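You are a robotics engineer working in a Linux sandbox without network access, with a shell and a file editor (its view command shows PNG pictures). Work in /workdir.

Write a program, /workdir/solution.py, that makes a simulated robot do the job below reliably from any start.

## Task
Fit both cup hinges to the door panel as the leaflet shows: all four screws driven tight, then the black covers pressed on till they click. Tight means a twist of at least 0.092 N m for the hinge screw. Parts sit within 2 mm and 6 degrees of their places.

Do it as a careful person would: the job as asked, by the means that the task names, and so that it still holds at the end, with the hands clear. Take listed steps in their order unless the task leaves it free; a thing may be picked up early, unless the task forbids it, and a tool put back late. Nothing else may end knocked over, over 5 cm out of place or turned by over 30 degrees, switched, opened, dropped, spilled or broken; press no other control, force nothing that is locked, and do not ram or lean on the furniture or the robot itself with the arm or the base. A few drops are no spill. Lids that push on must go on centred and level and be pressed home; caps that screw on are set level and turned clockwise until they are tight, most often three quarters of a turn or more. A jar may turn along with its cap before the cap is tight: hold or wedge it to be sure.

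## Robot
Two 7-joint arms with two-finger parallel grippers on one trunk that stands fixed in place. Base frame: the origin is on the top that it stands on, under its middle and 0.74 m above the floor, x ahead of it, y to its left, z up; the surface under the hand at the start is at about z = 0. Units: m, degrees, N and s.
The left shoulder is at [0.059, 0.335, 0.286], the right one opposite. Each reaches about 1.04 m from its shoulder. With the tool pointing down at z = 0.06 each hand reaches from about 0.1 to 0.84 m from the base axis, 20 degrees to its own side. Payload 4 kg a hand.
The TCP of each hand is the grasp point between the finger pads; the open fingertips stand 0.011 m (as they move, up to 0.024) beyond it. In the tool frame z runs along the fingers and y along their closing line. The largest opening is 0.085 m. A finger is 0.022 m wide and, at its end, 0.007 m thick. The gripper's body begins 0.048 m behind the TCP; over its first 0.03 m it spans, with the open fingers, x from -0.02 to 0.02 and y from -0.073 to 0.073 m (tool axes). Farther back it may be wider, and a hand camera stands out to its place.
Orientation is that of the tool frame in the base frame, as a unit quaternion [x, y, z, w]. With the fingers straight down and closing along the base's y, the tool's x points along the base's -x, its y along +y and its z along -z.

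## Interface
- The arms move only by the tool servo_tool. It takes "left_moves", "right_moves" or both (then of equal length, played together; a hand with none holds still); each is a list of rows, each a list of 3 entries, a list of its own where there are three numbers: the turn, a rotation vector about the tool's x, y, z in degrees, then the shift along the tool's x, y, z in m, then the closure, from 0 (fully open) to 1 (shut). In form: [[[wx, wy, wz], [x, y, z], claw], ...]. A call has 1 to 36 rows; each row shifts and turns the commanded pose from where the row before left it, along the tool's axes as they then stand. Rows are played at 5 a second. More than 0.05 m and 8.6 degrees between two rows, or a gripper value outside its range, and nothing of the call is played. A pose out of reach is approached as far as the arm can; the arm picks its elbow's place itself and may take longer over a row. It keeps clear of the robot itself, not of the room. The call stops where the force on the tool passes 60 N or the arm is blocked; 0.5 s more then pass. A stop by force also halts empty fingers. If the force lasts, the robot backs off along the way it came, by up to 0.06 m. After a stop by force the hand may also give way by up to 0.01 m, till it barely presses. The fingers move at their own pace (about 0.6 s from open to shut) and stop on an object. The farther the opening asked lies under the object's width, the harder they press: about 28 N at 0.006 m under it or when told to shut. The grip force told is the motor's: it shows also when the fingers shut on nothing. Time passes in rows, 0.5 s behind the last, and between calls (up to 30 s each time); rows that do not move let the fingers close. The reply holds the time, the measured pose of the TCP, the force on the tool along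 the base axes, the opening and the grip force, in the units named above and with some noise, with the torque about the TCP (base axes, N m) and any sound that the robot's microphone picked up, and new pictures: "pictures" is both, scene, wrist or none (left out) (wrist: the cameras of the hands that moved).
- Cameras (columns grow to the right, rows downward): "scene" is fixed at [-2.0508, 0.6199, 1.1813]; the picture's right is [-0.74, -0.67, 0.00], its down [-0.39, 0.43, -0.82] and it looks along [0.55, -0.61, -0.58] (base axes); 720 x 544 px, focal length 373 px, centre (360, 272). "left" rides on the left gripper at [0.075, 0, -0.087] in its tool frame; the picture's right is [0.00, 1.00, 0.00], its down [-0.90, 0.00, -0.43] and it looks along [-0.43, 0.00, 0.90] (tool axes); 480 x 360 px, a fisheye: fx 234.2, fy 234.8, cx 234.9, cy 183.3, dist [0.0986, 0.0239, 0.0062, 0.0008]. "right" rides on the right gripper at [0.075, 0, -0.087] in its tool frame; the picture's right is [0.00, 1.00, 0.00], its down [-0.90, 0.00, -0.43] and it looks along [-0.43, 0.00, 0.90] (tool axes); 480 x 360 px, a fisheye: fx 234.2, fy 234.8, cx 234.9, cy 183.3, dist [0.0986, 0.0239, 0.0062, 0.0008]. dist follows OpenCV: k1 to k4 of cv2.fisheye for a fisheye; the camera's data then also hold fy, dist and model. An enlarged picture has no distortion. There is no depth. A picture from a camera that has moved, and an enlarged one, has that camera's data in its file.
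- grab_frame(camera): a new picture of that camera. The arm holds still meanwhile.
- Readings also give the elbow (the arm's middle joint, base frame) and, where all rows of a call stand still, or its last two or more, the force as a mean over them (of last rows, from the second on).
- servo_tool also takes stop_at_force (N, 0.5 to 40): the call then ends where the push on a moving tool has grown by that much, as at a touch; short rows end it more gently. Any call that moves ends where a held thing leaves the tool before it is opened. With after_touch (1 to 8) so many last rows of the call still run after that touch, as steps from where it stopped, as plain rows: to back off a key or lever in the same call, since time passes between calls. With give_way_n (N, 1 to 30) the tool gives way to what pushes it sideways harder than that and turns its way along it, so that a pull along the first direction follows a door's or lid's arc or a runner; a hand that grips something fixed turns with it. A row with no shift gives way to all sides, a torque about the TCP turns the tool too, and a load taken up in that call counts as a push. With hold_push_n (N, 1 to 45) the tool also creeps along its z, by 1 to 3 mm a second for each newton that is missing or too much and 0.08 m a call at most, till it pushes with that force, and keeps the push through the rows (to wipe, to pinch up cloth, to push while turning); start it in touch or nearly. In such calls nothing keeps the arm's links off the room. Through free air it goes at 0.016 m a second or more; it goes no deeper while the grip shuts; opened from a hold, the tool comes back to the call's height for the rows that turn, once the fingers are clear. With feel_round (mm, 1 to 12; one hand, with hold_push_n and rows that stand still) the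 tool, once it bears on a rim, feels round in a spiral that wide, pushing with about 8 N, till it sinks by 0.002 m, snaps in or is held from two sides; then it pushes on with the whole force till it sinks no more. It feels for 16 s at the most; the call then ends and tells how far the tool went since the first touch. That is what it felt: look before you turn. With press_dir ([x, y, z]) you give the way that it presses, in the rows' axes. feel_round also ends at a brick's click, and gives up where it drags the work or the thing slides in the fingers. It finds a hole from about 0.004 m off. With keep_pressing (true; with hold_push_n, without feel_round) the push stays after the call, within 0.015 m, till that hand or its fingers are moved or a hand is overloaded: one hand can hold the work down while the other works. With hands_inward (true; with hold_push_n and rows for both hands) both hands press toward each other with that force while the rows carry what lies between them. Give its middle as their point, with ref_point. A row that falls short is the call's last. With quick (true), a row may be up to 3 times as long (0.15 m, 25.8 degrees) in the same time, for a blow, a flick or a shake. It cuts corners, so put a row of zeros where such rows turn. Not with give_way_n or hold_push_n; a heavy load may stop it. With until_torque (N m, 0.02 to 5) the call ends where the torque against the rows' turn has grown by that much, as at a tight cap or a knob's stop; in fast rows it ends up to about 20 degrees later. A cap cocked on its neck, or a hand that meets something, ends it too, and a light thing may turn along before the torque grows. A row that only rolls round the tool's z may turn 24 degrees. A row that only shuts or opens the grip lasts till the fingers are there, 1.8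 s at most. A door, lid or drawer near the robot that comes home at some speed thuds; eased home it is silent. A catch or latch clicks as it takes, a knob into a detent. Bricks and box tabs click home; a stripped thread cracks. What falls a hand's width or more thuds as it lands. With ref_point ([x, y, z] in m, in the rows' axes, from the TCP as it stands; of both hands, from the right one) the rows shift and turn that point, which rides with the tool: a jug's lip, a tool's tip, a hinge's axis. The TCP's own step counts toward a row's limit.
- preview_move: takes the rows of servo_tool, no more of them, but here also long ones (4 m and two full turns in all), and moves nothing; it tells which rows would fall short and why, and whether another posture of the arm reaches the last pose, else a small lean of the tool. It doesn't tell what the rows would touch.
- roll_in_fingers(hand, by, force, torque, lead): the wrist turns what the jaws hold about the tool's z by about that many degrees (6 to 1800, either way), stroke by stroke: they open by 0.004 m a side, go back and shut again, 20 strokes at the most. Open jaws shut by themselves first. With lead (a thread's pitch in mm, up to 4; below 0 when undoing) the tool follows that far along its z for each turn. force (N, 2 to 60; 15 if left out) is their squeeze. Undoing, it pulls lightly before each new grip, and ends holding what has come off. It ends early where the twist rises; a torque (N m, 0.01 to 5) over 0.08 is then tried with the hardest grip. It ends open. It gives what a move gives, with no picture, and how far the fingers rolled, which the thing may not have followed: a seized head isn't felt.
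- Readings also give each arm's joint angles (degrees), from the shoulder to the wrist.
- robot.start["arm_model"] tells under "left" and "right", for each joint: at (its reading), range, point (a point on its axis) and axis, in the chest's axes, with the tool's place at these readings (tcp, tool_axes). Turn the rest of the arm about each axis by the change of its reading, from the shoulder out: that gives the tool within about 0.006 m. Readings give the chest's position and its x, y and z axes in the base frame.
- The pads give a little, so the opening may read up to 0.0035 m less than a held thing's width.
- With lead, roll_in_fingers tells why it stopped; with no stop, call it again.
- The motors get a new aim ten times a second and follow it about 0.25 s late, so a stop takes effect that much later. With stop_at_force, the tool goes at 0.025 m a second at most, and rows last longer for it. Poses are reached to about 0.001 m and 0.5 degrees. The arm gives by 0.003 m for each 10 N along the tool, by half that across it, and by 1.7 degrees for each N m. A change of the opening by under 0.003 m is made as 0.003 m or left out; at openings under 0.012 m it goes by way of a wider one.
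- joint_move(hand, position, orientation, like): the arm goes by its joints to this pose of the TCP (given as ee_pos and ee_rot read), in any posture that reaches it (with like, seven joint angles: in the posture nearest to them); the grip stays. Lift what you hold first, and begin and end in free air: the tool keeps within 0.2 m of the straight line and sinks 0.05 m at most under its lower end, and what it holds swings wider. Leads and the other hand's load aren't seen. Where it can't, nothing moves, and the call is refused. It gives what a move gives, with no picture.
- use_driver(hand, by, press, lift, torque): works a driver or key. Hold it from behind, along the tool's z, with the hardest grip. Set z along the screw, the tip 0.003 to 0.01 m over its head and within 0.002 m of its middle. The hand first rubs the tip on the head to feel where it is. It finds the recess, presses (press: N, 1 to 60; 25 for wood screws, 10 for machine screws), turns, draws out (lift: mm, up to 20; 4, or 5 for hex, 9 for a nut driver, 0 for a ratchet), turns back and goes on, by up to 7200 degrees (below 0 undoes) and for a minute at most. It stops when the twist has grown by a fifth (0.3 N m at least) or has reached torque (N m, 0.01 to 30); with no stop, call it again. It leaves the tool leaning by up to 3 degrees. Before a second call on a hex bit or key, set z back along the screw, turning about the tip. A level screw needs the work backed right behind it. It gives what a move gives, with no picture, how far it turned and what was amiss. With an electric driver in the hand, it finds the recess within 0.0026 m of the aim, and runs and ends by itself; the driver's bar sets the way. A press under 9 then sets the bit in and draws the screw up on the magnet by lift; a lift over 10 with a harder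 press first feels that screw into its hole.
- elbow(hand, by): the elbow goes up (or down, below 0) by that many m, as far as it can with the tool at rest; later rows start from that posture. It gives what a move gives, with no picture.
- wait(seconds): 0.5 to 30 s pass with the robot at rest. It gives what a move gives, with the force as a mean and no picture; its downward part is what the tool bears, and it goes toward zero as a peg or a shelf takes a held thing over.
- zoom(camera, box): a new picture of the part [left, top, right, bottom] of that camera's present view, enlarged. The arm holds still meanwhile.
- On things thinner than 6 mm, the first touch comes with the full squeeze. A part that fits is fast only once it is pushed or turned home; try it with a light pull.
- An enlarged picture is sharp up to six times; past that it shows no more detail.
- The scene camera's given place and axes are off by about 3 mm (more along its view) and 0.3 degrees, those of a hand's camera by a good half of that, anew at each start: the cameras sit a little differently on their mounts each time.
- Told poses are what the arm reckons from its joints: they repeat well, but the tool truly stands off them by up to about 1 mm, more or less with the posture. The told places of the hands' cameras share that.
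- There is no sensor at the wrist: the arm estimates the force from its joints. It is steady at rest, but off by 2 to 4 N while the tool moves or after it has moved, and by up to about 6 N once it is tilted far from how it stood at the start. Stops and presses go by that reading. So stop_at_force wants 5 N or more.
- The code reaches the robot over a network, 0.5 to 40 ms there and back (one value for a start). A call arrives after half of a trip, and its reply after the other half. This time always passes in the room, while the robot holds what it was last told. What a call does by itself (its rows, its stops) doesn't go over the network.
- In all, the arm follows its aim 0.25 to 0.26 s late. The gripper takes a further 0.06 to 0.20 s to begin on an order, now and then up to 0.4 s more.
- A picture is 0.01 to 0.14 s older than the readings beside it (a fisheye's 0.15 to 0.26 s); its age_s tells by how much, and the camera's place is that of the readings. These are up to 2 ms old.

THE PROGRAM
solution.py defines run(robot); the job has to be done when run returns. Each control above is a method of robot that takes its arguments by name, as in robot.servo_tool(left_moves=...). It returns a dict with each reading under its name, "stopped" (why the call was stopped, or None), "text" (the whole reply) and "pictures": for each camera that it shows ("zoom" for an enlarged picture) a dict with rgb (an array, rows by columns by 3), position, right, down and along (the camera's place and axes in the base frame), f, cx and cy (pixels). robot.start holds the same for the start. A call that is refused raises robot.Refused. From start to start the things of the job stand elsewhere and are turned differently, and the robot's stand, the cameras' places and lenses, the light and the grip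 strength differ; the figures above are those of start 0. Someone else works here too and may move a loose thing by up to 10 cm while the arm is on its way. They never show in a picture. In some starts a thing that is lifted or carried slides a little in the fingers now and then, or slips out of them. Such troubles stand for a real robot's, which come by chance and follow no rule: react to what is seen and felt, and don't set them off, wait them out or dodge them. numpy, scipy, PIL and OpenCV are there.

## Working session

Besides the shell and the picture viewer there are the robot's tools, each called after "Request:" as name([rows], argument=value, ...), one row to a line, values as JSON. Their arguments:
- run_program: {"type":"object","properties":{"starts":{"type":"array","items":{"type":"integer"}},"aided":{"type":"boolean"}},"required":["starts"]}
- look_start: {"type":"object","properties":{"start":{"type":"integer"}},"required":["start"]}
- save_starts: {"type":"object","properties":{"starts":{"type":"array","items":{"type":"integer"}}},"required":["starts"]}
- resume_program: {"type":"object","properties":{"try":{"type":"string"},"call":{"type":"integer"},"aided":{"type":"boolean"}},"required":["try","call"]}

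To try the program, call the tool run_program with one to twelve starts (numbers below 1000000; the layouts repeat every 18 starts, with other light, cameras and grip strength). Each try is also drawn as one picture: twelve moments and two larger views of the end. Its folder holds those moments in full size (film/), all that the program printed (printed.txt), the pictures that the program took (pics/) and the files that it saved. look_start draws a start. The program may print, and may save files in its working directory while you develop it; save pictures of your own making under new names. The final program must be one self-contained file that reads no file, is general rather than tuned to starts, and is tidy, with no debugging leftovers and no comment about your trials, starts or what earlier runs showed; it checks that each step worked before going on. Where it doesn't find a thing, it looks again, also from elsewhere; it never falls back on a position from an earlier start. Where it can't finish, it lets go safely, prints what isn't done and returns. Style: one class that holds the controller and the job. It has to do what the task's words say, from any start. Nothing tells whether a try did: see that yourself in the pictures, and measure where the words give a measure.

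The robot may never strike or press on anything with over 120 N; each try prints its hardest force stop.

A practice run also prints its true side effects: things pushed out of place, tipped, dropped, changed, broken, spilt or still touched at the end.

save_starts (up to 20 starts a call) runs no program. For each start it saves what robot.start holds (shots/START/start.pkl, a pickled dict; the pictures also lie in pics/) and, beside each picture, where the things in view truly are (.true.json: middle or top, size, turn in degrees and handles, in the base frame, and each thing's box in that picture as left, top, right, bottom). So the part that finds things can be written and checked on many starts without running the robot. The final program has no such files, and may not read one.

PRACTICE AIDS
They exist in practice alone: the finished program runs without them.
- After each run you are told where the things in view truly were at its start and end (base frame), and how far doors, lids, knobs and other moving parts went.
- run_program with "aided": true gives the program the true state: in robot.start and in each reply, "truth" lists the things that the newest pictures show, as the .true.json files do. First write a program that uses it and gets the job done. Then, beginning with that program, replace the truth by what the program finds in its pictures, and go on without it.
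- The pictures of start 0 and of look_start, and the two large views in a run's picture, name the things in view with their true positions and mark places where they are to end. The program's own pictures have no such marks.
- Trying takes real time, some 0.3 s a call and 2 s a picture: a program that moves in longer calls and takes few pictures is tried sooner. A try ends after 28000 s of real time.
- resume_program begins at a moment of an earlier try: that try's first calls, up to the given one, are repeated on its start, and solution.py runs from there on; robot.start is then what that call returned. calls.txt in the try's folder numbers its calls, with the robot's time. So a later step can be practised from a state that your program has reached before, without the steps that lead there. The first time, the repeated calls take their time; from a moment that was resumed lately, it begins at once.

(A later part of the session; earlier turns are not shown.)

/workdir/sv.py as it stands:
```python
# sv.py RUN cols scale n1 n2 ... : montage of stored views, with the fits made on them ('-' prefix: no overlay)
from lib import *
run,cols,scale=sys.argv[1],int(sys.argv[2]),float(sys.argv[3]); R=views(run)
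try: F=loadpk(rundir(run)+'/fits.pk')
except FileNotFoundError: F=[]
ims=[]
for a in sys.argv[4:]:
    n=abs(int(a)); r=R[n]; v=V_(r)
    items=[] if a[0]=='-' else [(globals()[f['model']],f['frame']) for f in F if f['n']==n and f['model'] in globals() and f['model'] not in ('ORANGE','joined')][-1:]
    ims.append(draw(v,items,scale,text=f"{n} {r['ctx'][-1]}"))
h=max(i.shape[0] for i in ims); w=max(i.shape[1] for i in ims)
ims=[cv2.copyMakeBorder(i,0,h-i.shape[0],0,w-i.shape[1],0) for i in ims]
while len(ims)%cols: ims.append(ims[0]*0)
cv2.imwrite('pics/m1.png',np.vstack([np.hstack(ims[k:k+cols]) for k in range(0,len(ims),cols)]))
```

```bash
cd /workdir && cat src/a_geometry.py src/b_camera.py src/c_shapes.py
```

```text
"""Fits two cup hinges, four screws and two covers to a door panel."""
from functools import lru_cache
from itertools import groupby, product
from types import SimpleNamespace

import cv2
import numpy as np
from scipy import ndimage, optimize, spatial
from scipy.spatial.transform import Rotation

HANDS = ('left', 'right')
SIDE = {'left': 1.0, 'right': -1.0}
UP = np.array([0.0, 0.0, 1.0])
MM = 0.001


class Item(SimpleNamespace):
    """A plain record that equals only itself."""
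    __eq__, __ne__, __hash__ = object.__eq__, object.__ne__, object.__hash__


class Trouble(Exception):
    """A step went wrong; it may be tried again."""


# ---------------------------------------------------------------- geometry

def unit(v):
    return v / np.maximum(np.linalg.norm(v, axis=-1, keepdims=True), 1e-12)


def wrap(angle):
    return (angle + 180.0) % 360.0 - 180.0


def heading(v):
    return np.degrees(np.arctan2(v[..., 1], v[..., 0]))


def direction(angle):
    return np.array([np.cos(np.radians(angle)), np.sin(np.radians(angle)), 0.0])


def placed(position=(0, 0, 0), yaw=0.0, pitch=0.0, roll=0.0):
    """The 4 x 4 frame at a position, turned about z, then its own y, then its own x."""
    frame = np.eye(4)
    frame[:3, :3] = Rotation.from_euler('ZYX', [yaw, pitch, roll], degrees=True).as_matrix()
    frame[:3, 3] = position
    return frame


def inverse(frame):
    return np.linalg.inv(frame)


def apply(frame, points):
    return np.asarray(points) @ frame[:3, :3].T + frame[:3, 3]


def shifted(frame, shift):
    """The frame moved by a shift; rows of shifts give rows of frames."""
    step = np.zeros(np.shape(shift)[:-1] + (4, 4))
    step[..., :3, 3] = shift
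    return frame + step


def turned(frame, yaw):
    """The frame turned about the upright line through its origin."""
    return placed(frame[:3, 3], yaw) @ shifted(frame, -frame[:3, 3])


def difference(first, second):
    """The distance and the angle between two frames."""
    step = inverse(first) @ second
    return np.linalg.norm(step[:3, 3]), np.degrees(Rotation.from_matrix(step[:3, :3]).magnitude())


def alike(first, second, distance, angle):
    """Whether two frames differ by less than a distance and an angle."""
    return max(np.divide(difference(first, second), (distance, angle))) < 1


def between(first, second, step, turn=7.5):
    """Frames in even steps from after the first up to the second."""
    distance, angle = difference(first, second)
    twist = Rotation.from_matrix(second[:3, :3] @ first[:3, :3].T).as_rotvec()
    parts = np.linspace(0, 1, int(max(distance / step, angle / turn)) + 2)[1:, None]
    frames = first + parts[..., None] * (second - first)
    frames[:, :3, :3] = Rotation.from_rotvec(parts * twist).as_matrix() @ first[:3, :3]
    return list(frames)


def tool_frames(poses):
    """Frames of tool poses (x, y, z, yaw, pitch). At zero yaw and pitch the fingers point down
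    and close along y, and the camera is on the -x side; a positive pitch lifts the camera."""
    poses = np.asarray(poses, float)
    yaw, pitch = np.radians(poses[..., 3]), np.radians(poses[..., 4])
    cy, sy, cp, sp = np.cos(yaw), np.sin(yaw), np.cos(pitch), np.sin(pitch)
    frames = np.zeros(poses.shape[:-1] + (4, 4))
    frames[..., :3, 0] = np.stack([-cy * cp, -sy * cp, sp], -1)
    frames[..., :3, 1] = np.stack([-sy, cy, 0 * cy], -1)
    frames[..., :3, 2] = np.stack([-cy * sp, -sy * sp, -cp], -1)
    frames[..., :3, 3] = poses[..., :3]
    frames[..., 3, 3] = 1
    return frames


def tool_pose(frame):
    """The pose (x, y, z, yaw, pitch) nearest to a tool frame."""
    yaw = heading(frame[:3, 1]) - 90
    pitch = np.degrees(np.arctan2(frame[2, 0], -frame[2, 2]))
    return np.array([*frame[:3, 3], wrap(yaw), pitch])


# ---------------------------------------------------------------- arm model

def arm_model(start, hand):
    told, chest = start['arm_model'][hand], np.array(start['chest position'])
    axes = np.array(start['chest axes'])
    tool = np.eye(4)
    tool[:3, :3] = (np.array(told['tool_axes']) @ axes).T
    tool[:3, 3] = np.array(told['tcp']) @ axes + chest
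    points = np.array(told['point']) @ axes + chest
    lengths = np.linalg.norm(np.diff([*points[1::2], tool[:3, 3]], axis=0), axis=1)
    return Item(at=np.radians(told['at']), limits=np.radians(told['range']), points=points, tool=tool,
                axes=unit(np.array(told['axis']) @ axes), shoulder=points[1], lengths=lengths)


def forward(arm, joints):
    """Tool frames, Jacobians and joint places for rows of joint angles."""
    turn, shift = np.tile(np.eye(3), (len(joints), 1, 1)), np.zeros((len(joints), 3))
    places, axes = [], []
    for point, axis, angle in zip(arm.points, arm.axes, (joints - arm.at).T):
        places.append(turn @ point + shift)
        axes.append(turn @ axis)
        cross = np.cross(np.eye(3), axis)
        angle = angle[:, None, None]
        turn = turn @ (np.eye(3) + np.sin(angle) * cross + (1 - np.cos(angle)) * (cross @ cross))
        shift = places[-1] - turn @ point
    frames = np.tile(np.eye(4), (len(joints), 1, 1))
    frames[:, :3, :3] = turn @ arm.tool[:3, :3]
    frames[:, :3, 3] = turn @ arm.tool[:3, 3] + shift
    places, axes = np.stack(places, 1), np.stack(axes, 1)
    sweep = np.cross(axes, frames[:, None, :3, 3] - places)
    return frames, np.concatenate([sweep, axes], 2).transpose(0, 2, 1), places


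def follow(arm, joints, frames):
    """Predicts how the servo takes the arm along paths (path, step, 4, 4).
    Gives the joint angles, the joint places and the miss at every step."""
    angles, places, misses = [], [], []
    for aim in frames.transpose(1, 0, 2, 3):
        for _ in range(2):
            now, jacobian, place = forward(arm, joints)
            twist = 0.5 * np.cross(now[:, :3, :3], aim[:, :3, :3], axis=1).sum(2)
            error = np.concatenate([aim[:, :3, 3] - now[:, :3, 3], twist], 1)
            square = jacobian @ jacobian.transpose(0, 2, 1) + 1e-4 * np.eye(6)
            step = jacobian.transpose(0, 2, 1) @ np.linalg.solve(square, error[..., None])
            joints = joints + np.clip(step[..., 0], -0.5, 0.5)
        angles.append(joints)
        places.append(place)
        misses.append(np.linalg.norm(error[:, :3], axis=1))
    return np.stack(angles, 1), np.stack(places, 1), np.stack(misses, 1)


# ---------------------------------------------------------------- pictures

def lens_pixels(lens, slopes):
    """Pixels at which a camera shows the directions (x / z, y / z)."""
    if lens.dist is not None:
        radius = np.maximum(np.linalg.norm(slopes, axis=-1, keepdims=True), 1e-9)
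        angle = np.arctan(radius)
        slopes = slopes * angle * np.polyval([*lens.dist[::-1], 1], angle ** 2) / radius
    return slopes * lens.focus + lens.centre


def project(view, points):
    local = (points - view.frame[:3, 3]) @ view.frame[:3, :3]
    return lens_pixels(view, local[..., :2] / np.maximum(local[..., 2:], 1e-4))


def told_camera(picture):
    frame = placed(picture['position'])
    frame[:3, :3] = np.array([picture['right'], picture['down'], picture['along']]).T
    return frame


def as_view(picture, frame, in_front=()):
    """A picture with its lens and the frame of its camera. The pixels that the models in front,
    given as (model, frame), take up are marked as blind."""
    view = Item(rgb=np.ascontiguousarray(picture['rgb'], np.uint8), frame=frame,
                focus=np.array([picture['f'], picture.get('fy', picture['f'])]),
                centre=np.array([picture['cx'], picture['cy']]), dist=picture.get('dist'), fields={})
    view.blind = np.zeros(view.rgb.shape[:2], np.uint8)
    for model, place in in_front:
        for corners in model.corners:
            pixels = np.clip(project(view, apply(place, corners)), -2e4, 2e4)
            cv2.fillConvexPoly(view.blind, cv2.convexHull(pixels.astype(np.int32)), 1)
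    view.blind = cv2.dilate(view.blind, np.ones((11, 11), np.uint8))
    return view

# ---------------------------------------------------------------- shapes (sizes in mm)

def rectangle(length, width, x=0.0, y=0.0):
    return np.array([[-1, -1], [1, -1], [1, 1], [-1, 1]]) * [length / 2, width / 2] + [x, y]


def circle(diameter, x=0.0, y=0.0, corners=32):
    angles = np.arange(corners) * 2 * np.pi / corners
    return np.stack([np.cos(angles), np.sin(angles)], 1) * diameter / 2 + [x, y]


def at_height(outline, z):
    return np.column_stack([outline, np.full(len(outline), z)]) * MM


def solid(*layers):
    """The convex body round layers (outline, z): its faces, and its edges with their two normals."""
    corners = np.vstack([at_height(*layer) for layer in layers])
    hull = spatial.ConvexHull(corners)
    normals = hull.equations[:, :3]
    edges = [(*corners[np.delete(face, k)], normals[i], normals[j], normals[i] @ normals[j] < 0.8)
             for i, face in enumerate(hull.simplices) for k, j in enumerate(hull.neighbors[i])
             if j > i and normals[i] @ normals[j] < 0.9999]
    return Item(faces=np.unique(hull.equations.round(7), axis=0), edges=edges, weight=1.0, corners=corners)


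def prism(outline, bottom, top):
    return solid((outline, bottom), (outline, top))


def loop(corners, normal=UP, weight=1.0):
    """A closed line, seen from the side that the normal points to."""
    edges = [(a, b, normal, normal, True) for a, b in zip(corners, np.roll(corners, 1, 0))]
    return Item(faces=None, edges=edges, weight=weight)


def line(outline, z, weight=1.0):
    """A closed line on an upward face, such as the rim of a hole."""
    return loop(at_height(outline, z), UP, weight)


def sheet(width, foot, top, normal=UP):
    """The rim of a standing rectangle whose lower and upper edges run along y at (x, z)."""
    return loop(np.array([[x, side * width / 2, z] for (x, z), side in
                          ((foot, -1), (foot, 1), (top, 1), (top, -1))]) * MM, normal)


def thread(diameter, bottom, top, pitch, weight):
    """The ridges of a thread, as far as they face the eye."""
    turns = np.arange(0, (top - bottom) / pitch, 1 / 12)
    normals = np.array([direction(360 * turn) for turn in turns])
    corners = (normals * diameter / 2 + UP * (bottom + pitch * turns[:, None])) * MM
    edges = [(a, b, n, m, True) for a, b, n, m in zip(corners, corners[1:], normals, normals[1:])]
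    return Item(faces=None, edges=edges, weight=weight)


def facets(diameter, bottom, top, weight):
    """Lines up a round wall, for the edges between its flats."""
    normals = [direction(angle) for angle in range(0, 360, 20)]
    edges = [(*[(n * diameter / 2 + UP * z) * MM for z in (bottom, top)], n, n, True) for n in normals]
    return Item(faces=None, edges=edges, weight=weight)


def shape(spacing, *pieces, boxes=(), name='', share=0.7, **traits):
    """A model: points along all edges of the pieces to match, and boxes to keep clear of."""
    samples, solids = [], [piece for piece in pieces if piece.faces is not None]
    for piece in pieces:
        for a, b, first, second, sharp in piece.edges:
            count = int(np.ceil(np.linalg.norm(b - a) / (spacing * MM)))
            samples += [(a + (b - a) * (k + 0.5) / count, (b - a) / count, first, second, sharp,
                         piece.weight) for k in range(count)]
    points, steps, first, second, sharp, weights = map(np.array, zip(*samples))
    return Item(points=points, steps=steps, normals=(first, second), sharp=sharp, weights=weights,
                bodies=[piece.faces for piece in solids], corners=[piece.corners for piece in solids],
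                middle=(points.min(0) + points.max(0)) / 2, name=name, share=share, **traits,
                boxes=extents(*boxes) or [(piece.corners.min(0), piece.corners.max(0)) for piece in solids])


def lying(model, pitch, middle, **traits):
    """The same part at rest on another side, with its middle over the origin and in its level."""
    rest = placed(pitch=pitch)
    centre, lowest = apply(rest, np.array(middle) * MM), apply(rest, model.points)[:, 2].min()
    rest[:3, 3] = -centre[0], -centre[1], -lowest
    return Item(**{**vars(model), 'rest': rest, 'level': centre[2] - lowest, 'coarse': model, **traits})


def extents(*ranges):
    """Boxes, as their low and high corners, from their ranges in x, y and z."""
    return [np.reshape(numbers, (3, 2)).T * MM for numbers in ranges]


def room(*ranges):
    """A model that is only kept clear of."""
    return Item(name='', boxes=extents(*ranges))


def pad_end(opening):
    """How far the fingertips stand beyond the TCP; they swing on links."""
    return np.sqrt((57.49 * MM) ** 2 - (opening / 2 - 5.5 * MM) ** 2) - 33 * MM


@lru_cache(None)
def fingers(millimetres):
    """The model of both finger pads, in the tool's frame, at an opening."""
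    end, angles = pad_end(millimetres * MM) / MM, np.radians(np.linspace(0, 90, 5))
    profile = [(side * (6.5 + 4.5 * np.cos(angle)), end - 4.5 + 4.5 * np.sin(angle))
               for side in (-1, 1) for angle in angles] + [(-11, end - 37.5), (11, end - 37.5)]
    return shape(1, *[solid(*[([(x, side * (millimetres / 2 + y)) for y in layer], z) for x, z in profile])
                      for side in (-1, 1) for layer in ((0.15, 1.75), (1.75, 6.85))])


PANEL_TOP, CUP_FLOOR = 18 * MM, 6.5 * MM
CUPS = [(77.5, -85.0), (77.5, 85.0)]
FLANGE_X, HOLES_Y, POST_X = -9.5, (-22.5, 22.5), 10.0
PANEL = shape(2, prism(rectangle(200, 300), 0, 18), *[line(circle(35.4, x, y), 18, 2) for x, y in CUPS],
              *[line(circle(4.3, x + FLANGE_X, y + dy, 16), 18, 4) for x, y in CUPS for dy in HOLES_Y],
              name='panel')

# A loose thing has its frame at rest on a support. It is searched for in a level over that support,
# with a grain and in turns; a picture of its size shows it, and from an agreement of sure on it counts.
FOOT = [solid((circle(34.6), 0.5), (circle(35), 11.1)), line(circle(32.4), 11.1),
        prism(rectangle(17, 59.8, FLANGE_X), 11.5, 13.1),
        *[line(circle(5.7, FLANGE_X, y, 16), 13.1, 3) for y in HOLES_Y]]
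POST = rectangle(12.7, 16.9, POST_X)
SPOTS = [loop(np.insert(circle(7.5, 0, z, 16), 0, 3.65, axis=1) * MM, direction(180)) for z in (40, 60.5)]
HINGE = shape(1, *FOOT, *SPOTS, solid((POST, 20.5), (POST, 74.3), (rectangle(11.2, 15.4, POST_X), 75)),
              name='hinge', rest=np.eye(4), level=13 * MM, grain=0.7 * MM, turns=range(0, 360, 6),
              size=0.055, sure=0.27, coarse=shape(1, *FOOT))
COVER = shape(1, solid((rectangle(23, 66), 0), (rectangle(23, 66), 8.5), (rectangle(20, 63), 10)),
              name='cover', rest=np.eye(4), level=8 * MM, grain=0.7 * MM, turns=range(-90, 90, 5),
              size=0.05, sure=0.27)
SCREW = shape(0.4, solid((circle(8.9), -2.1), (circle(8.9), 0.8), (circle(7.1), 2.1)), line(circle(6.0), 2.1),
              solid((circle(4.6), -2.1), (circle(4.6), -13.3), (circle(3.8), -14.4)),
              thread(4.8, -13.3, -3.1, 0.5, 0.25), facets(8.95, -2.1, 0.8, 0.5),
              name='screw', rest=placed((6 * MM, 0, 4.4 * MM), pitch=79), level=4 * MM, grain=0.15 * MM,
              turns=range(0, 360, 10), size=0.026, sure=0.08, share=1)

CROSS = np.array([[x * a - y * b, x * b + y * a] for a, b in ((1, 0), (0, 1), (-1, 0), (0, -1))
                  for x, y in ((5.1, -1), (5.1, 1), (1, 1))])
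HANDLE = solid(*[(np.vstack([circle(diameter, x, y, 12) for x, y in rectangle(32, 32)]), 167 + side * half)
                 for diameter, half in ((10, 48), (8.7, 50.5), (5, 52.3), (0.5, 53)) for side in (-1, 1)])
DRIVER = shape(1.5, HANDLE, line(CROSS, 220, 3), prism(circle(24), 86, 114), prism(circle(6.2), 16, 86),
               solid((circle(1), 0), (circle(5), 6), (circle(5), 16)),
               *[sheet(26, (21 * side, 124), (21 * side, 190), np.array([side, 0, 0])) for side in (-1, 1)],
               name='driver', rest=placed(UP * 6 * MM), level=0.226, grain=0.6 * MM, turns=range(-45, 46, 5),
               size=0.07, sure=0.2)
BLOCK = shape(2, prism(rectangle(105, 70), 0, 70), line(circle(11), 70, 3),
              name='tool block', rest=np.eye(4), level=0.07, grain=MM, turns=range(-45, 46, 5), size=0.085, sure=0.2)

# Until it is screwed down, a hinge hangs on its flange and leans in the cup.
LEAN = placed((-MM, 0, 11.5 * MM), pitch=3) @ placed((MM, 0, -11.5 * MM))
STANDING, DRIVEN, SCREW_TIP = placed(UP * 13.3 * MM), placed(UP * 3.7 * MM), -UP * 14.4 * MM
BARE_HOLE = shape(0.4, line(circle(5.7), 1.6), line(circle(4.3), 0))
LEANING_SCREWS = [lying(SCREW, pitch, SCREW_TIP / MM, sunk=sunk * MM) for pitch, sunk in ((32, 2), (46, 0.5), (60, 0))]

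SCREW_BLOCK = shape(4, line(rectangle(40, 136), 16), *[line(circle(5, 0, y, 6), 16) for y in (-48, -16, 16, 48)],
                    boxes=[(-21, 21, -69, 69, 0, 16)])
LEAFLET = shape(12, sheet(420, (0, 0), (0, 327)), boxes=[(-2, 200, -213, 213, 0, 329)])
RACK = shape(8, sheet(193, (90, 13), (84, 155)),
             *[line(rectangle(5, length, 54 - 36 * k), 52) for k, length in enumerate((188, 188, 117, 117, 117))],
             boxes=[(-110, 110, -63, 63, 0, 53), (12, 60, -98, 98, 0, 53), (80, 95, -101, 101, 0, 157)])
HAND_TOOLS = room((-190, 30, 58, 102, 0, 33))
WALL = room((0, 500, -2000, 2000, 0, 1500))
UNSEEN = room((-500, 1500, -2000, 0, 0, 268))
UPPER_ARM = room(*[(-a, a, -b, b, 230, 750) for a, b in ((82, 34), (34, 82), (62, 62))])
STAND = room((-1000, 1500, -2000, 2000, -100, 0), (-120, 74, -30, 30, 82, 102), (-42, 42, -33, 33, 0, 82),
             (-16, 16, -16, 16, 0, 250), (-28, 28, -28, 28, 250, 900),
             *[(x - a, x + a, y - b, y + b, 0, top) for x, y, top in ((0, 0, 50), (60, 330, 340), (60, -330, 340))
               for a, b in ((51, 20), (20, 51), (38, 38))])
```

```bash
cd /workdir && cat src/d_match.py; cat lg.sh; cat res.py; python res.py 035
```

```text
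# ---------------------------------------------------------------- matching models to pictures

def edge_field(rgb, blur):
    """Per pixel, the doubled direction of the colour gradient as a vector that is about 1 long
    on the crest of any clear edge, whatever its contrast."""
    light = np.log(rgb.astype(np.float32) + 25)
    soft = cv2.GaussianBlur(light, (0, 0), blur) - 0.7 * cv2.GaussianBlur(light, (0, 0), 2 * blur)
    across, along = cv2.Sobel(soft, -1, 1, 0), cv2.Sobel(soft, -1, 0, 1)
    field = np.dstack([(across ** 2 - along ** 2).sum(2), (2 * across * along).sum(2)])
    strength = np.sqrt(np.hypot(field[..., 0], field[..., 1]))
    reach = 2 * int(np.ceil(1.5 * blur)) + 1
    crest = cv2.dilate(strength, np.ones((reach, reach), np.uint8))
    floor = 1.5 * np.median(strength) + 0.12 / blur
    return field / (crest ** 2 + np.float32(floor ** 2))[..., None]


def edges_of(view, blur):
    if blur not in view.fields:
        view.fields[blur] = edge_field(view.rgb, blur) * (1 - view.blind[..., None])
    return view.fields[blur]


def hidden(points, eye, bodies):
    """Which points lie behind one of the convex bodies, seen from the eye."""
    behind = np.zeros(len(points), bool)
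    for faces in bodies:
        outside = points @ faces[:, :3].T + faces[:, 3] + 0.05 * MM
        slope = (eye - points) @ faces[:, :3].T
        crossing = -outside / np.where(np.abs(slope) < 1e-9, 1e-9, slope)
        enter, leave = np.where(slope < 0, crossing, 0).max(1), np.where(slope >= 0, crossing, 1).min(1)
        behind |= np.minimum(leave, 1) > np.maximum(enter, 0)
    return behind


def outline(model, frame, view, others=()):
    """The model's edge points that a view can show; others are (model, frame) in the way."""
    eye = apply(inverse(frame), view.frame[:3, 3])
    first, second = [((eye - model.points) * normal).sum(1) > 0 for normal in model.normals]
    index = np.flatnonzero((first != second) | (first & model.sharp))
    index = index[~hidden(model.points[index], eye, model.bodies)]
    for other, place in others:
        into = inverse(place) @ frame
        index = index[~hidden(apply(into, model.points[index]), apply(into, eye), other.bodies)]
    return model.points[index], model.steps[index], model.weights[index]


def doubled(steps, weights):
    """What edge_field holds on edges that run along the steps, times their length and weight."""
    x, y = steps[..., 0], steps[..., 1]
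    return np.stack([y * y - x * x, -2 * x * y], -1) * (weights / (np.hypot(x, y) + 1e-9))[..., None]


def sample(image, pixels):
    pixels = pixels.astype(np.float32)
    return cv2.remap(image, pixels[..., 0], pixels[..., 1], cv2.INTER_LINEAR)


def in_picture(view, pixels):
    inside = ((pixels > 2) & (pixels < np.array(view.rgb.shape[1::-1]) - 3)).all(-1)
    column, row = np.moveaxis(np.where(inside[..., None], pixels, 0).astype(int), -1, 0)
    return inside & (view.blind[row, column] == 0)


def agreement(model, frame, views, blur, others=(), share=0.7):
    """A function that tells, from 0 to 1, how well the model fits the views near this frame.
    It counts against the fit if less than the given share of the model is in the pictures."""
    seen, total, whole = [], 0.0, 0.0
    for view in views:
        points, steps, weights = outline(model, frame, view, others)
        pixels = project(view, apply(frame, points))
        wanted = doubled(project(view, apply(frame, points + steps)) - pixels, weights)
        shown, lengths = in_picture(view, pixels), np.linalg.norm(wanted, axis=1)
        total, whole = total + lengths[shown].sum(), whole + lengths.sum()
        if shown.any():
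            seen.append((view, points[shown], wanted[shown]))

    def score(at):
        return sum((sample(edges_of(view, blur), project(view, apply(at, points))[None])[0] * wanted).sum()
                   for view, points, wanted in seen) / max(total, share * whole, 1e-9)
    return score


def refine(model, frame, views, freedom='xyZ', axes=np.eye(4), others=(), blurs=(3, 1.5), share=0.7):
    """Slides and turns the model till it fits best. Small letters of freedom shift it along the
    given axes, capitals turn it about them. Gives the frame and the agreement."""
    radius = np.linalg.norm(model.points - model.middle, axis=1).max()
    pixel = np.linalg.norm(apply(frame, model.middle) - views[0].frame[:3, 3]) / views[0].focus[0]
    twists = np.eye(6)[['xyzXYZ'.index(letter) for letter in freedom]].reshape(-1, 2, 3)
    twists = twists @ axes[:3, :3].T * [[pixel], [1.5 * pixel / radius]]

    def moved(amounts):
        shift, turn = np.tensordot(amounts, twists, 1)
        step = np.eye(4)
        step[:3, :3] = cv2.Rodrigues(turn)[0]
        step[:3, 3] = shift + pivot - step[:3, :3] @ pivot
        return step @ frame

    for blur in blurs:
        score, pivot = agreement(model, frame, views, blur, others, share), apply(frame, model.middle)
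        simplex = np.vstack([np.zeros(len(twists)), np.eye(len(twists)) * blur])
        best = optimize.minimize(lambda amounts: -score(moved(amounts)), simplex[0], method='Nelder-Mead',
                                 options=dict(initial_simplex=simplex, xatol=0.1 * blur, fatol=1e-3))
        frame = moved(best.x)
    return frame, -best.fun


def flatten(view, plane, reach, step):
    """The view as a square map of the plane round its origin, and where it has no picture."""
    count = int(reach / step)
    x, y = np.meshgrid(*[np.arange(-count, count + 1) * step] * 2)
    pixels = project(view, apply(plane, np.dstack([x, y, 0 * x])))
    shrink = np.linalg.norm(pixels[count, count + 1] - pixels[count, count])
    rgb = cv2.GaussianBlur(view.rgb, (0, 0), 0.4 * shrink) if shrink > 1.5 else view.rgb
    return sample(rgb, pixels), ~in_picture(view, pixels)


def scan(model, frames, view, plane, reach, step, count):
    """Slides the model, in each of the frames, over the plane by up to reach.
    Gives the best few frames."""
    into = inverse(plane)
    eye = apply(into, view.frame[:3, 3])

    def cast(points):
        return (eye + (points - eye) * (eye[2] / (eye[2] - points[:, 2:])))[:, :2] / step

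    stencils = []
    for frame in frames:
        points, steps, weights = outline(model, frame, view)
        spots = cast(apply(into @ frame, points))
        stencils.append((spots, doubled(cast(apply(into @ frame, points + steps)) - spots, weights)))
    size = int(max(np.abs(spots).max(initial=0) for spots, _ in stencils)) + 2
    rgb, blank = flatten(view, plane, reach + size * step, step)
    field = edge_field(rgb, 1.2)
    field[ndimage.binary_dilation(blank, iterations=4)] = 0
    scores = []
    for spots, wanted in stencils:
        stencil = np.zeros((2 * size + 1, 2 * size + 1, 2), np.float32)
        column, row = (np.rint(spots).astype(int) + size).T
        np.add.at(stencil, (row, column), wanted / (np.linalg.norm(wanted, axis=1).sum() + 1e-9))
        scores.append(cv2.matchTemplate(field, stencil, cv2.TM_CCORR))
    scores = np.array(scores)
    crests = np.argwhere(scores == ndimage.maximum_filter(scores, (5, 9, 9), mode=('wrap', 'nearest', 'nearest')))
    crests = crests[np.argsort(-scores[tuple(crests.T)])[:count]]
    half = scores.shape[1] // 2
    return [shifted(frames[k], plane[:3, :2] @ [column - half, row - half] * step) for k, row, column in crests]


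def best_fit(fits):
    return max(fits, key=lambda fit: fit[1], default=(None, 0.0))


def best_guess(model, guesses, views, freedom, blurs=(3, 1.5), **options):
    """Refines the model from those few of the guessed frames in which it fits best."""
    ranked = []
    for _, group in groupby(guesses, lambda guess: guess[:3, :3].tobytes()):
        frames = list(group)
        score = agreement(model, frames[len(frames) // 2], views, blurs[0], options.get('others', ()), 0)
        ranked += [(score(frame), frame) for frame in frames]
    ranked.sort(key=lambda pair: -pair[0])
    return best_fit(refine(model, frame, views, freedom, blurs=blurs, **options) for _, frame in ranked[:5])


def footing(model, frame):
    """The frame on its support under a thing at rest."""
    return frame @ inverse(model.rest)


def sightings(model, point, yaw, view, reach, step, count):
    """Frames in which the model, at rest near a point of its support, might be what the view shows."""
    frames = [placed(point, yaw + turn) @ model.rest for turn in model.turns]
    return scan(getattr(model, 'coarse', model), frames, view, placed(point + UP * model.level), reach, step, count)


def match(model, frame, view, reach):
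    """The best frame, and its agreement, of a model that is slid and turned on its support."""
    ground = footing(model, frame)
    guesses = sightings(model, ground[:3, 3], heading(ground[:3, 0]), view, reach, model.grain, 6)
    return best_fit(refine(model, guess, [view], blurs=(2.5, 1.5), share=model.share) for guess in guesses)


def match_askew(model, frame, view):
    """Like match, but the thing may turn out to lie tilted or higher, on something else."""
    flat, score = match(model, frame, view, 0.017)
    sight = view.frame[:3, 3] - apply(flat, model.middle)
    askew = best_fit(refine(model, shifted(flat, sight * rise / sight[2]), [view], 'xyzXYZ', blurs=(5, 3, 1.5))
                     for rise in (-0.012, 0, 0.012))
    return askew if askew[1] > 1.2 * score else (flat, score)


def same_place(model, frame, other, place):
    """Whether two sightings are too near each other to be of two things."""
    return np.linalg.norm((apply(place, other.middle) - apply(frame, model.middle))[:2]) < 0.44 * model.size


def joined(parts, middle, reach):
    """One model of the edges that several (model, frame) have within reach of a middle."""
    points, steps, first, second, sharp, weights = [np.concatenate(column) for column in zip(*[
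        (apply(frame, model.points), *[vectors @ frame[:3, :3].T for vectors in (model.steps, *model.normals)],
         model.sharp, model.weights) for model, frame in parts])]
    near = np.linalg.norm((points - middle) * [1, 1, 2], axis=1) < reach
    return Item(points=points[near], steps=steps[near], normals=(first[near], second[near]), sharp=sharp[near],
                weights=weights[near], middle=middle,
                bodies=[faces @ inverse(frame) for model, frame in parts for faces in model.bodies])


def grid(reach, step):
    """Shifts by up to reach, which is given for x, y and z."""
    return np.array(list(product(*[np.arange(-int(limit / step), limit / step + 0.1) * step for limit in reach])))


def sweep(model, frames, views, reach):
    """Slides a wire model over the table in all views at once. Gives its best frame and agreement."""
    shifts, fits = grid(reach, 4 * MM), []
    for frame in frames:
        points, found, total = shifts[:, None] + apply(frame, model.points), 0.0, 0.0
        for view in views:
            pixels = project(view, points)
            steps = project(view, points + model.steps @ frame[:3, :3].T) - pixels
            shown = in_picture(view, pixels)
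            found = found + (sample(edges_of(view, 1.5), pixels) * unit(doubled(steps, shown))).sum((1, 2))
            total = total + shown.sum(1)
        scores = found / (total + 0.2 * total.max() + 1)
        fits.append((shifted(frame, shifts[scores.argmax()]), scores.max()))
    return best_fit(fits)


def orange_handle(frame, views, reach):
    """The frame near a given one in which the driver's handle covers most orange, and how much."""
    shifts = grid((reach, reach, 0), 4 * MM)
    inside = np.vstack([at_height(rectangle(38, 38), z) for z in range(118, 220, 20)])
    points, found, total = shifts[:, None] + apply(frame, inside), 0.0, 0.0
    for view in views:
        red, green, blue = view.rgb.astype(np.float32).transpose(2, 0, 1) + 10
        orange = ((red > 1.6 * green) & (red > 2.4 * blue) & (red > 90)).astype(np.float32)
        pixels = project(view, points)
        found = found + sample(cv2.blur(orange, (5, 5)), pixels).sum(1)
        total = total + in_picture(view, pixels).sum(1)
    scores = found / (total + len(inside))
    return shifted(frame, shifts[scores.argmax()]), scores.max()


def glitter(view, frame):
    """How much more detail there is inside a screw than in the rest of the picture."""
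    soft = cv2.GaussianBlur(np.log(view.rgb.astype(np.float32).mean(2) + 25), (0, 0), 1)
    detail = np.hypot(cv2.Sobel(soft, -1, 1, 0), cv2.Sobel(soft, -1, 0, 1))
    inside = np.vstack([at_height(circle(2, corners=4), z) for z in np.arange(-13, 1, 0.25)])
    return np.median(sample(detail, project(view, apply(frame, inside))[None])) - np.median(detail)


def leaning_screw(model, mouth, view):
    """The frame and agreement of a screw that leans with its tip in the mouth of a hole.
    Seen end on, it can't be told from the hole itself."""
    frame, _ = match(model, placed(mouth - UP * model.sunk) @ model.rest, view, 4 * MM)
    frame, score = refine(SCREW, frame, [view], 'xyXY', share=1)
    side_on = unit(view.frame[:3, 3] - frame[:3, 3]) @ frame[:3, 2] < 0.88
    return frame, score * side_on * (glitter(view, frame) > 0.1)


def specks(view, centre, reach, step=0.5 * MM):
    """Places of a screw's size that have detail in all directions, as (point, strength)."""
    rgb, blank = flatten(view, placed(centre), reach, step)
    light = np.log(cv2.GaussianBlur(rgb, (0, 0), 0.7) + np.float32(25)).mean(2)
    detail = np.sqrt(np.maximum(cv2.cornerMinEigenVal(light, 5), 0))
    detail = cv2.morphologyEx(detail, cv2.MORPH_OPEN, cv2.getStructuringElement(cv2.MORPH_ELLIPSE, (7, 7)))
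    strength = 4 * cv2.GaussianBlur(detail, (0, 0), 5)
    crests = (strength == ndimage.maximum_filter(strength, 25)) & (strength > 0.07)
    crests &= ~ndimage.maximum_filter(blank, int(20 * MM / step), mode='constant', cval=True)
    return [(centre + np.append(crest[::-1] - len(blank) // 2, 0) * step, strength[tuple(crest)])
            for crest in np.argwhere(crests)]
#!/bin/bash
# lg.sh RUN [from] [to] : condensed log
f=$(ls -d /workdir/runs/$1*|head -1)/log.txt
grep -v -E 'thing SCREW.* 0\.0[0-9] ' $f | grep -v -e 'thing PANEL' -e 'thing LEAF' -e 'thing RACK' -e 'thing SCREW_B' -e 'thing BLOCK' -e 'thing DRIVER' -e ' view ' -e 'look_at' -e ' choose ' -e '> release' -e '> locate' -e 'refine PANEL' -e 'sweep' -e '> park' -e '\* elbow' -e '> fetch' -e '> bring' -e '> take' -e '> withdraw' -e '\* servo_tool stop:  heard: None' -e ' text ' | awk -v a=${2:-0} -v b=${3:-99999} '$1>=a && $1<=b' | sed -e 's/stopped in row/row/; s/the force on the tool changed by as much as was asked; the//; s/heard: None//; s/turned None//; s/  */ /g; s/ from (.*//; s/ T \[.*//; s/\* servo_tool stop: row . of .*(/* (/' | cut -c1-${W:-170}
# res.py RUNPREFIX : troubles per run
import sys,glob,re,collections
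for d in sorted(glob.glob('/workdir/runs/'+sys.argv[1]+'*')):
    L=open(d+'/log.txt').read().split('\n'); out=[]
    for l in L:
        if '!! TROUBLE' in l or 'Traceback' in l or '!! preview' in l or 'press_from_above' in l: out.append(l.split()[0].split('.')[0]+':'+re.sub(r'.*(TROUBLE in|!!|>) ?','',l).replace('the ','')[:48])
    print(d[-10:],L[-2].split()[0],'FALSE',sum('FALSE from locate' in l for l in L),'grip',max(map(float,re.findall(r'grip ([\d.]+)',' '.join(L))),default=0),'|',' | '.join(out[:14]),'...%d'%len(out) if len(out)>14 else '')
5_start100 1305.6 FALSE 0 grip 33.4 | 515:insert : screw did not go in | 721:take : fingers did not get hold of screw | 748:take : fingers did not get hold of screw 
5_start101 1065.9 FALSE 0 grip 38.4 | 323:take : fingers did not get hold of screw 
5_start103 1195.5 FALSE 1 grip 38.5 | 439:take : fingers did not get hold of screw 
5_start104 9118.1 FALSE 176 grip 31.4 | 578:stand_screw : screw did not stay in its hole | 825:fetch : no loose screw was found | 1256:fetch : no loose screw was found | 1850:fetch : no loose screw was found | 2486:fetch : no loose screw was found | 3130:fetch : no loose screw was found | 4195:fetch : no loose screw was found | 4765:fetch : no loose screw was found | 5364:fetch : no loose screw was found | 5970:fetch : no loose screw was found | 6551:fetch : no loose screw was found | 7782:fetch : no loose screw was found | 8441:fetch : no way to take screw was found | 8806:fetch : no way to take screw was found ...17
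5_start106 1250.2 FALSE 1 grip 36.4 |  
5_start107 1131.6 FALSE 0 grip 42.2 | 315:insert : screw did not go in 
35_start90 1136.5 FALSE 0 grip 43.5 | 425:take : screw slipped out of fingers | 1110:press_from_above l 
35_start91 1224.7 FALSE 0 grip 42.4 | 5:travel : arm has no clear way to its goal | 148:insert : hinge did not go in | 368:insert : screw did not go in 
35_start95 1160.9 FALSE 0 grip 37.1 | 1135:press_from_above l 
35_start97 1708.5 FALSE 3 grip 30.2 | 460:take : fingers did not get hold of screw | 488:take : fingers did not get hold of screw | 808:take : fingers did not get hold of screw | 825:fetch : no way to take screw was found | 825:fetch : no way to take screw was found | 825:fetch : no way to take screw was found | 886:travel : screw slipped out of fingers | 1013:insert : screw did not go in | 1038:insert : screw did not go in | 1475:fetch : no way to take cover was found | 1512:fetch : no way to take cover was found | 1512:fetch : no way to take cover was found | 1512:fetch : no way to take cover was found 
35_start98 1089.6 FALSE 0 grip 42.6 |  
35_start99 1161.0 FALSE 2 grip 27.3 | 243:travel : screw slipped out of fingers | 300:insert : screw did not go in | 319:insert : screw did not go in 
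```

```bash
cd /workdir && W=230 ./lg.sh 035_start101 295 345; echo; W=230 ./lg.sh 035_start103 415 445
```

```text
 296.9 c178 * servo_tool stop: row 10 (left hand): (417.4 -48.6 51.1|36 -17) F [1.2, -1.4, 0.3]
 298.0 c179 feel True (417.4 -48.6 51.1|36 -17) F [1.0, -0.9, -0.3] load (429.7 -40.5 31.5|36.1 -0.1 -0.1)
 302.7 c184 fit v50 best_guess joined (349.3 57.4 0.0|6.9 0.0 0.0) 0.44 from 
 302.7 c184 fit v50 refine joined (349.6 57.4 -0.4|7.0 0.0 0.0) 0.43
 302.7 c184 fit v50 refine joined (349.7 57.6 -0.2|6.9 0.0 0.0) 0.39
 302.7 c185 fit v51 best_guess SCREW (430.4 -40.5 31.1|6.0 0.0 0.0) 0.28 from 
 302.7 c185 fit v51 best_guess BARE_HOLE (430.9 -40.6 17.8|6.0 0.0 0.0) 0.13 from 
 302.7 c185 screw seat (0.6 0.2 13.3|-0.0 0.0 0.0)
 302.7 c185 > stand_screw l the left screw of the right hinge
 309.6 c188 at l (206.5 -164.3 60.6|60 17) J [46, 44, -28, 103, 12, 27, 44]
 309.6 c189 fit v52 match SCREW (186.3 -201.4 4.4|38.8 79.0 -0.0) 0.22
 309.6 c189 glitter 0.352
 317.0 c194 at l (197.3 -191.3 51.5|39 62) J [10, 87, -68, 93, 15, 35, 90]
 318.3 c196 fit v53 match SCREW (186.3 -201.2 4.4|38.3 79.0 0.0) 0.26
 318.3 c196 glitter 0.234
 322.3 c198 feel False (202.3 -192.2 26.8|38 62) F [-1.0, -0.1, 0.0] load None
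 323.6 c199 !! TROUBLE in take : the fingers did not get hold of the screw
 323.6 c199 > stand_screw l the left screw of the right hinge
 331.5 c204 at l (196.5 -193.3 53.5|38 54) J [41, 58, -10, 96, -62, 54, 145]
 331.5 c205 fit v54 match SCREW (186.0 -201.4 4.4|38.6 79.0 0.0) 0.27
 331.5 c205 glitter 0.264
 335.6 c207 feel False (196.1 -193.6 26.0|39 54) F [0.1, -0.2, 0.4] load None
 342.2 c212 hold True (-8.7 0.0 22.2|180.0 -25.0 180.0) off (0.7 0.0 -0.3|0.0 0.0 0.0) open 0.009 grip 38.3

 417.2 c261 at r (268.9 -629.5 349.4|125 -0) J [-46, 7, 11, 91, -2, 82, 2]
 429.7 c266 at l (235.2 -81.2 51.5|28 62) J [15, 68, -32, 92, -28, 59, 138]
 429.7 c267 fit v63 match SCREW (221.5 -88.3 4.4|28.4 79.0 0.0) 0.25
 429.7 c267 glitter 0.229
 433.8 c269 feel False (235.1 -81.2 23.8|28 62) F [0.7, 2.3, 2.0] load None
 439.1 c273 !! TROUBLE in take : the fingers did not get hold of the screw
 439.1 c273 > stand_screw l the right screw of the left hinge
 441.0 c275 at l (235.2 -81.3 52.4|28 62) J [31, 62, -4, 93, -51, 72, 155]
 441.0 c276 fit v64 match SCREW (227.1 -94.9 4.4|-70.8 79.0 0.0) 0.01
 441.0 c276 glitter -0.001
 441.0 c276 !! FALSE from locate
 441.0 c276 !! FALSE from take
 441.0 c276 >>> search l
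```

```bash
cd /workdir && W=230 ./lg.sh 035_start100 700 775
```

```text
 709.0 c404 at l (293.1 -193.5 57.5|-26 -20) J [59, 47, -24, 95, 55, 40, 89]
 710.5 c406 fit v78 match SCREW (284.6 -194.9 14.4|-109.5 79.0 0.0) 0.14
 710.5 c406 fit v78 match SCREW (290.2 -198.6 4.4|-115.5 79.0 0.0) 0.16
 710.5 c406 glitter 0.366
 710.5 c406 glitter 0.479
 715.5 c408 feel False (293.3 -192.9 29.1|-25 -20) F [-0.6, -1.5, 0.9] load None
 721.5 c412 !! TROUBLE in take : the fingers did not get hold of the screw
 721.5 c412 > stand_screw l the left screw of the left hinge
 737.7 c417 at l (294.2 -193.1 57.2|155 20) J [85, 45, 18, 96, 4, 27, -52]
 738.8 c419 fit v79 match SCREW (294.1 -195.1 4.4|-113.0 79.0 0.0) 0.23
 738.8 c419 glitter 0.391
 742.9 c421 feel False (296.8 -189.8 29.2|157 20) F [0.4, -0.8, 0.1] load None
 748.6 c425 !! TROUBLE in take : the fingers did not get hold of the screw
 748.6 c425 > stand_screw l the left screw of the left hinge
 762.4 c430 at l (277.9 -181.2 58.3|156 0) J [72, 48, 9, 82, -8, 50, -37]
 764.1 c432 fit v80 match_askew COVER (277.5 -180.1 0.0|-23.3 0.0 0.0) 0.63
 769.4 c434 feel False (277.2 -180.0 21.2|156 -0) F [-0.2, 0.1, 0.7] load None
 774.2 c437 hold True (0.1 0.0 20.3|-0.0 0.0 180.0) off (0.1 -0.0 -0.8|0.0 0.0 0.0) open 0.066 grip 32.4
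 774.2 c437 >>> set_down l
```

```bash
cd /workdir && grep -n -A8 'c269 ' runs/035_start103/log.txt | head -30 | cut -c1-260; grep -E '^ +27[0-3] |^27[0-3]' runs/035_start103/calls.txt | cut -c1-300; sed -n 268,275p runs/035_start103/calls.txt | cut -c1-250; python sv.py 035_start103 3 0.8 63 64 -64
```

```text
298: 433.8 c269     feel False (235.1 -81.2 23.8|28 62) F [0.7, 2.3, 2.0] load None
299- 439.1 c273  !! TROUBLE in take : the fingers did not get hold of the screw
300- 439.1 c273  > stand_screw l the right screw of the left hinge
301- 439.1 c273  >> fetch l screw
302- 441.0 c274     * elbow stop:  heard: None turned None (235.2 -81.3 52.4|28 62) F [-1.2, 1.1, 1.6] T [-0.22, -0.48, 0.18] open 0.02
303- 441.0 c274     choose 44 finite 44 -> ('left', np.float64(4.86), ['(235.0 -81.1 51.7|28 62)', '(462.5 171.2 74.5|56 -17)']) 3.9s
304- 441.0 c274  >>> take l 
305- 441.0 c275     at l (235.2 -81.3 52.4|28 62) J [31, 62, -4, 93, -51, 72, 155]
306- 441.0 c275  >>>> locate l 
270 434.9 s servo_tool
271 436.5 s servo_tool
272 437.8 s servo_tool
273 439.1 s servo_tool
268 432.1 s servo_tool
269 433.8 s servo_tool
270 434.9 s servo_tool
271 436.5 s servo_tool
272 437.8 s servo_tool
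273 439.1 s servo_tool
274 441.0 s elbow
275 441.8 s preview_move
```

View /workdir/pics/m1.png

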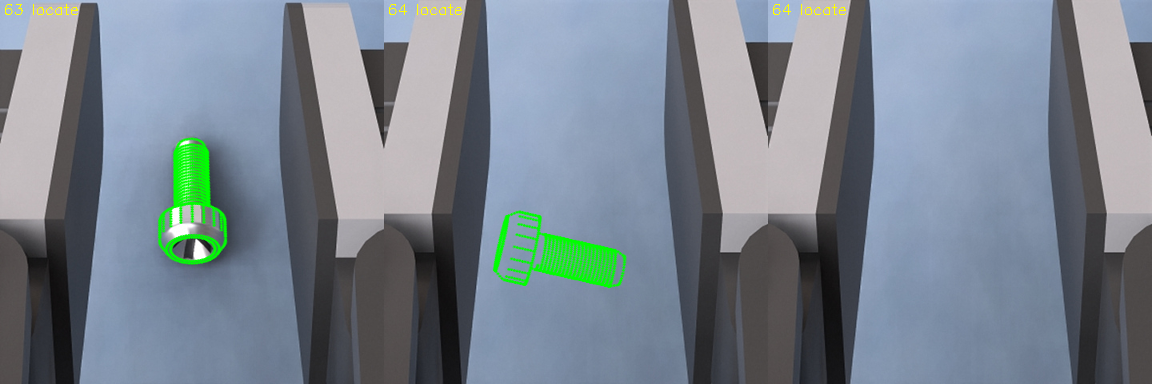

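```bash
cd /workdir && sed -n 286,298p runs/035_start103/log.txt | cut -c1-330; sed -n 306,312p runs/035_start103/log.txt | cut -c1-330; cat tr.py; python tr.py 035_start103 screw 400 470
```

```text
 404.2 c257     view 62 [('panel', 372, 142, 9, -94.0, 0), ('hinge', 456, 222, 44, -94.0, 3), ('hinge', 445, 52, 44, -94.0, 3), ('screw', 436, 75, 26, -166.0, 0), ('screw', 124, 57, 14, -91.0, 79), ('screw', 216, -92, 3, 155.0, 79), ('screw', 433, 30, 26, -166.0, 0), ('cover', 121, 40, 5, -109.0, 0), ('cover', 241, -167, 5, 19.0
 404.2 c257     fit v62 match SCREW (221.1 -88.1 4.4|27.5 79.0 0.0) 0.23 from (225.0 -88.5 4.4|0.0 79.0 0.0)
 404.2 c257     glitter 0.270
 404.2 c257     choose 44 finite 44 -> ('left', np.float64(3.4), ['(234.6 -81.1 51.7|28 62)', '(462.5 171.2 74.5|56 -17)']) 4.0s
 404.2 c257  >>> take r 
 404.2 c257  >>>> park r
 417.2 c261     at r (268.9 -629.5 349.4|125 -0) J [-46, 7, 11, 91, -2, 82, 2]
 429.7 c266     at l (235.2 -81.2 51.5|28 62) J [15, 68, -32, 92, -28, 59, 138]
 429.7 c266  >>>> locate l 
 429.7 c267     view 63 [('panel', 372, 142, 9, -94.0, 0), ('hinge', 456, 222, 44, -94.0, 3), ('hinge', 445, 52, 44, -94.0, 3), ('screw', 436, 75, 26, -166.0, 0), ('screw', 124, 57, 14, -91.0, 79), ('screw', 216, -92, 3, 155.0, 79), ('screw', 433, 30, 26, -166.0, 0), ('cover', 121, 40, 5, -109.0, 0), ('cover', 241, -167, 5, 19.0
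 429.7 c267     fit v63 match SCREW (221.5 -88.3 4.4|28.4 79.0 0.0) 0.25 from (222.0 -90.8 4.4|0.0 79.0 0.0)
 429.7 c267     glitter 0.229
 433.8 c269     feel False (235.1 -81.2 23.8|28 62) F [0.7, 2.3, 2.0] load None
 441.0 c275  >>>> locate l 
 441.0 c276     view 64 [('panel', 372, 142, 9, -94.0, 0), ('hinge', 456, 222, 44, -94.0, 3), ('hinge', 445, 52, 44, -94.0, 3), ('screw', 436, 75, 26, -166.0, 0), ('screw', 124, 57, 14, -91.0, 79), ('screw', 130, -86, 3, 162.0, 79), ('screw', 433, 30, 26, -166.0, 0), ('cover', 121, 40, 5, -109.0, 0), ('cover', 241, -167, 5, 19.0
 441.0 c276     fit v64 match SCREW (227.1 -94.9 4.4|-70.8 79.0 0.0) 0.01 from (222.5 -91.0 4.4|0.0 79.0 0.0)
 441.0 c276     glitter -0.001
 441.0 c276  !! FALSE from locate
 441.0 c276  !! FALSE from take
 441.0 c276  >>> search l
# tr.py RUN name [a b]: changes of the truth for things whose name contains `name`
from lib import *
R=views(sys.argv[1]); last=None; a,b=(int(x) for x in (sys.argv[3:5] or (0,9999)))
for n,r in R.items():
    s=sorted((*[round(c*1000) for c in t['centre']],round(t['yaw']),t['tilt']) for t in r['truth'] if sys.argv[2] in t['name'] and 'yaw' in t)
    if s and s!=last and a<=n<=b: print(n,'c%d'%r['call'],r['ctx'][-1],*s)
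    last=s or last
```

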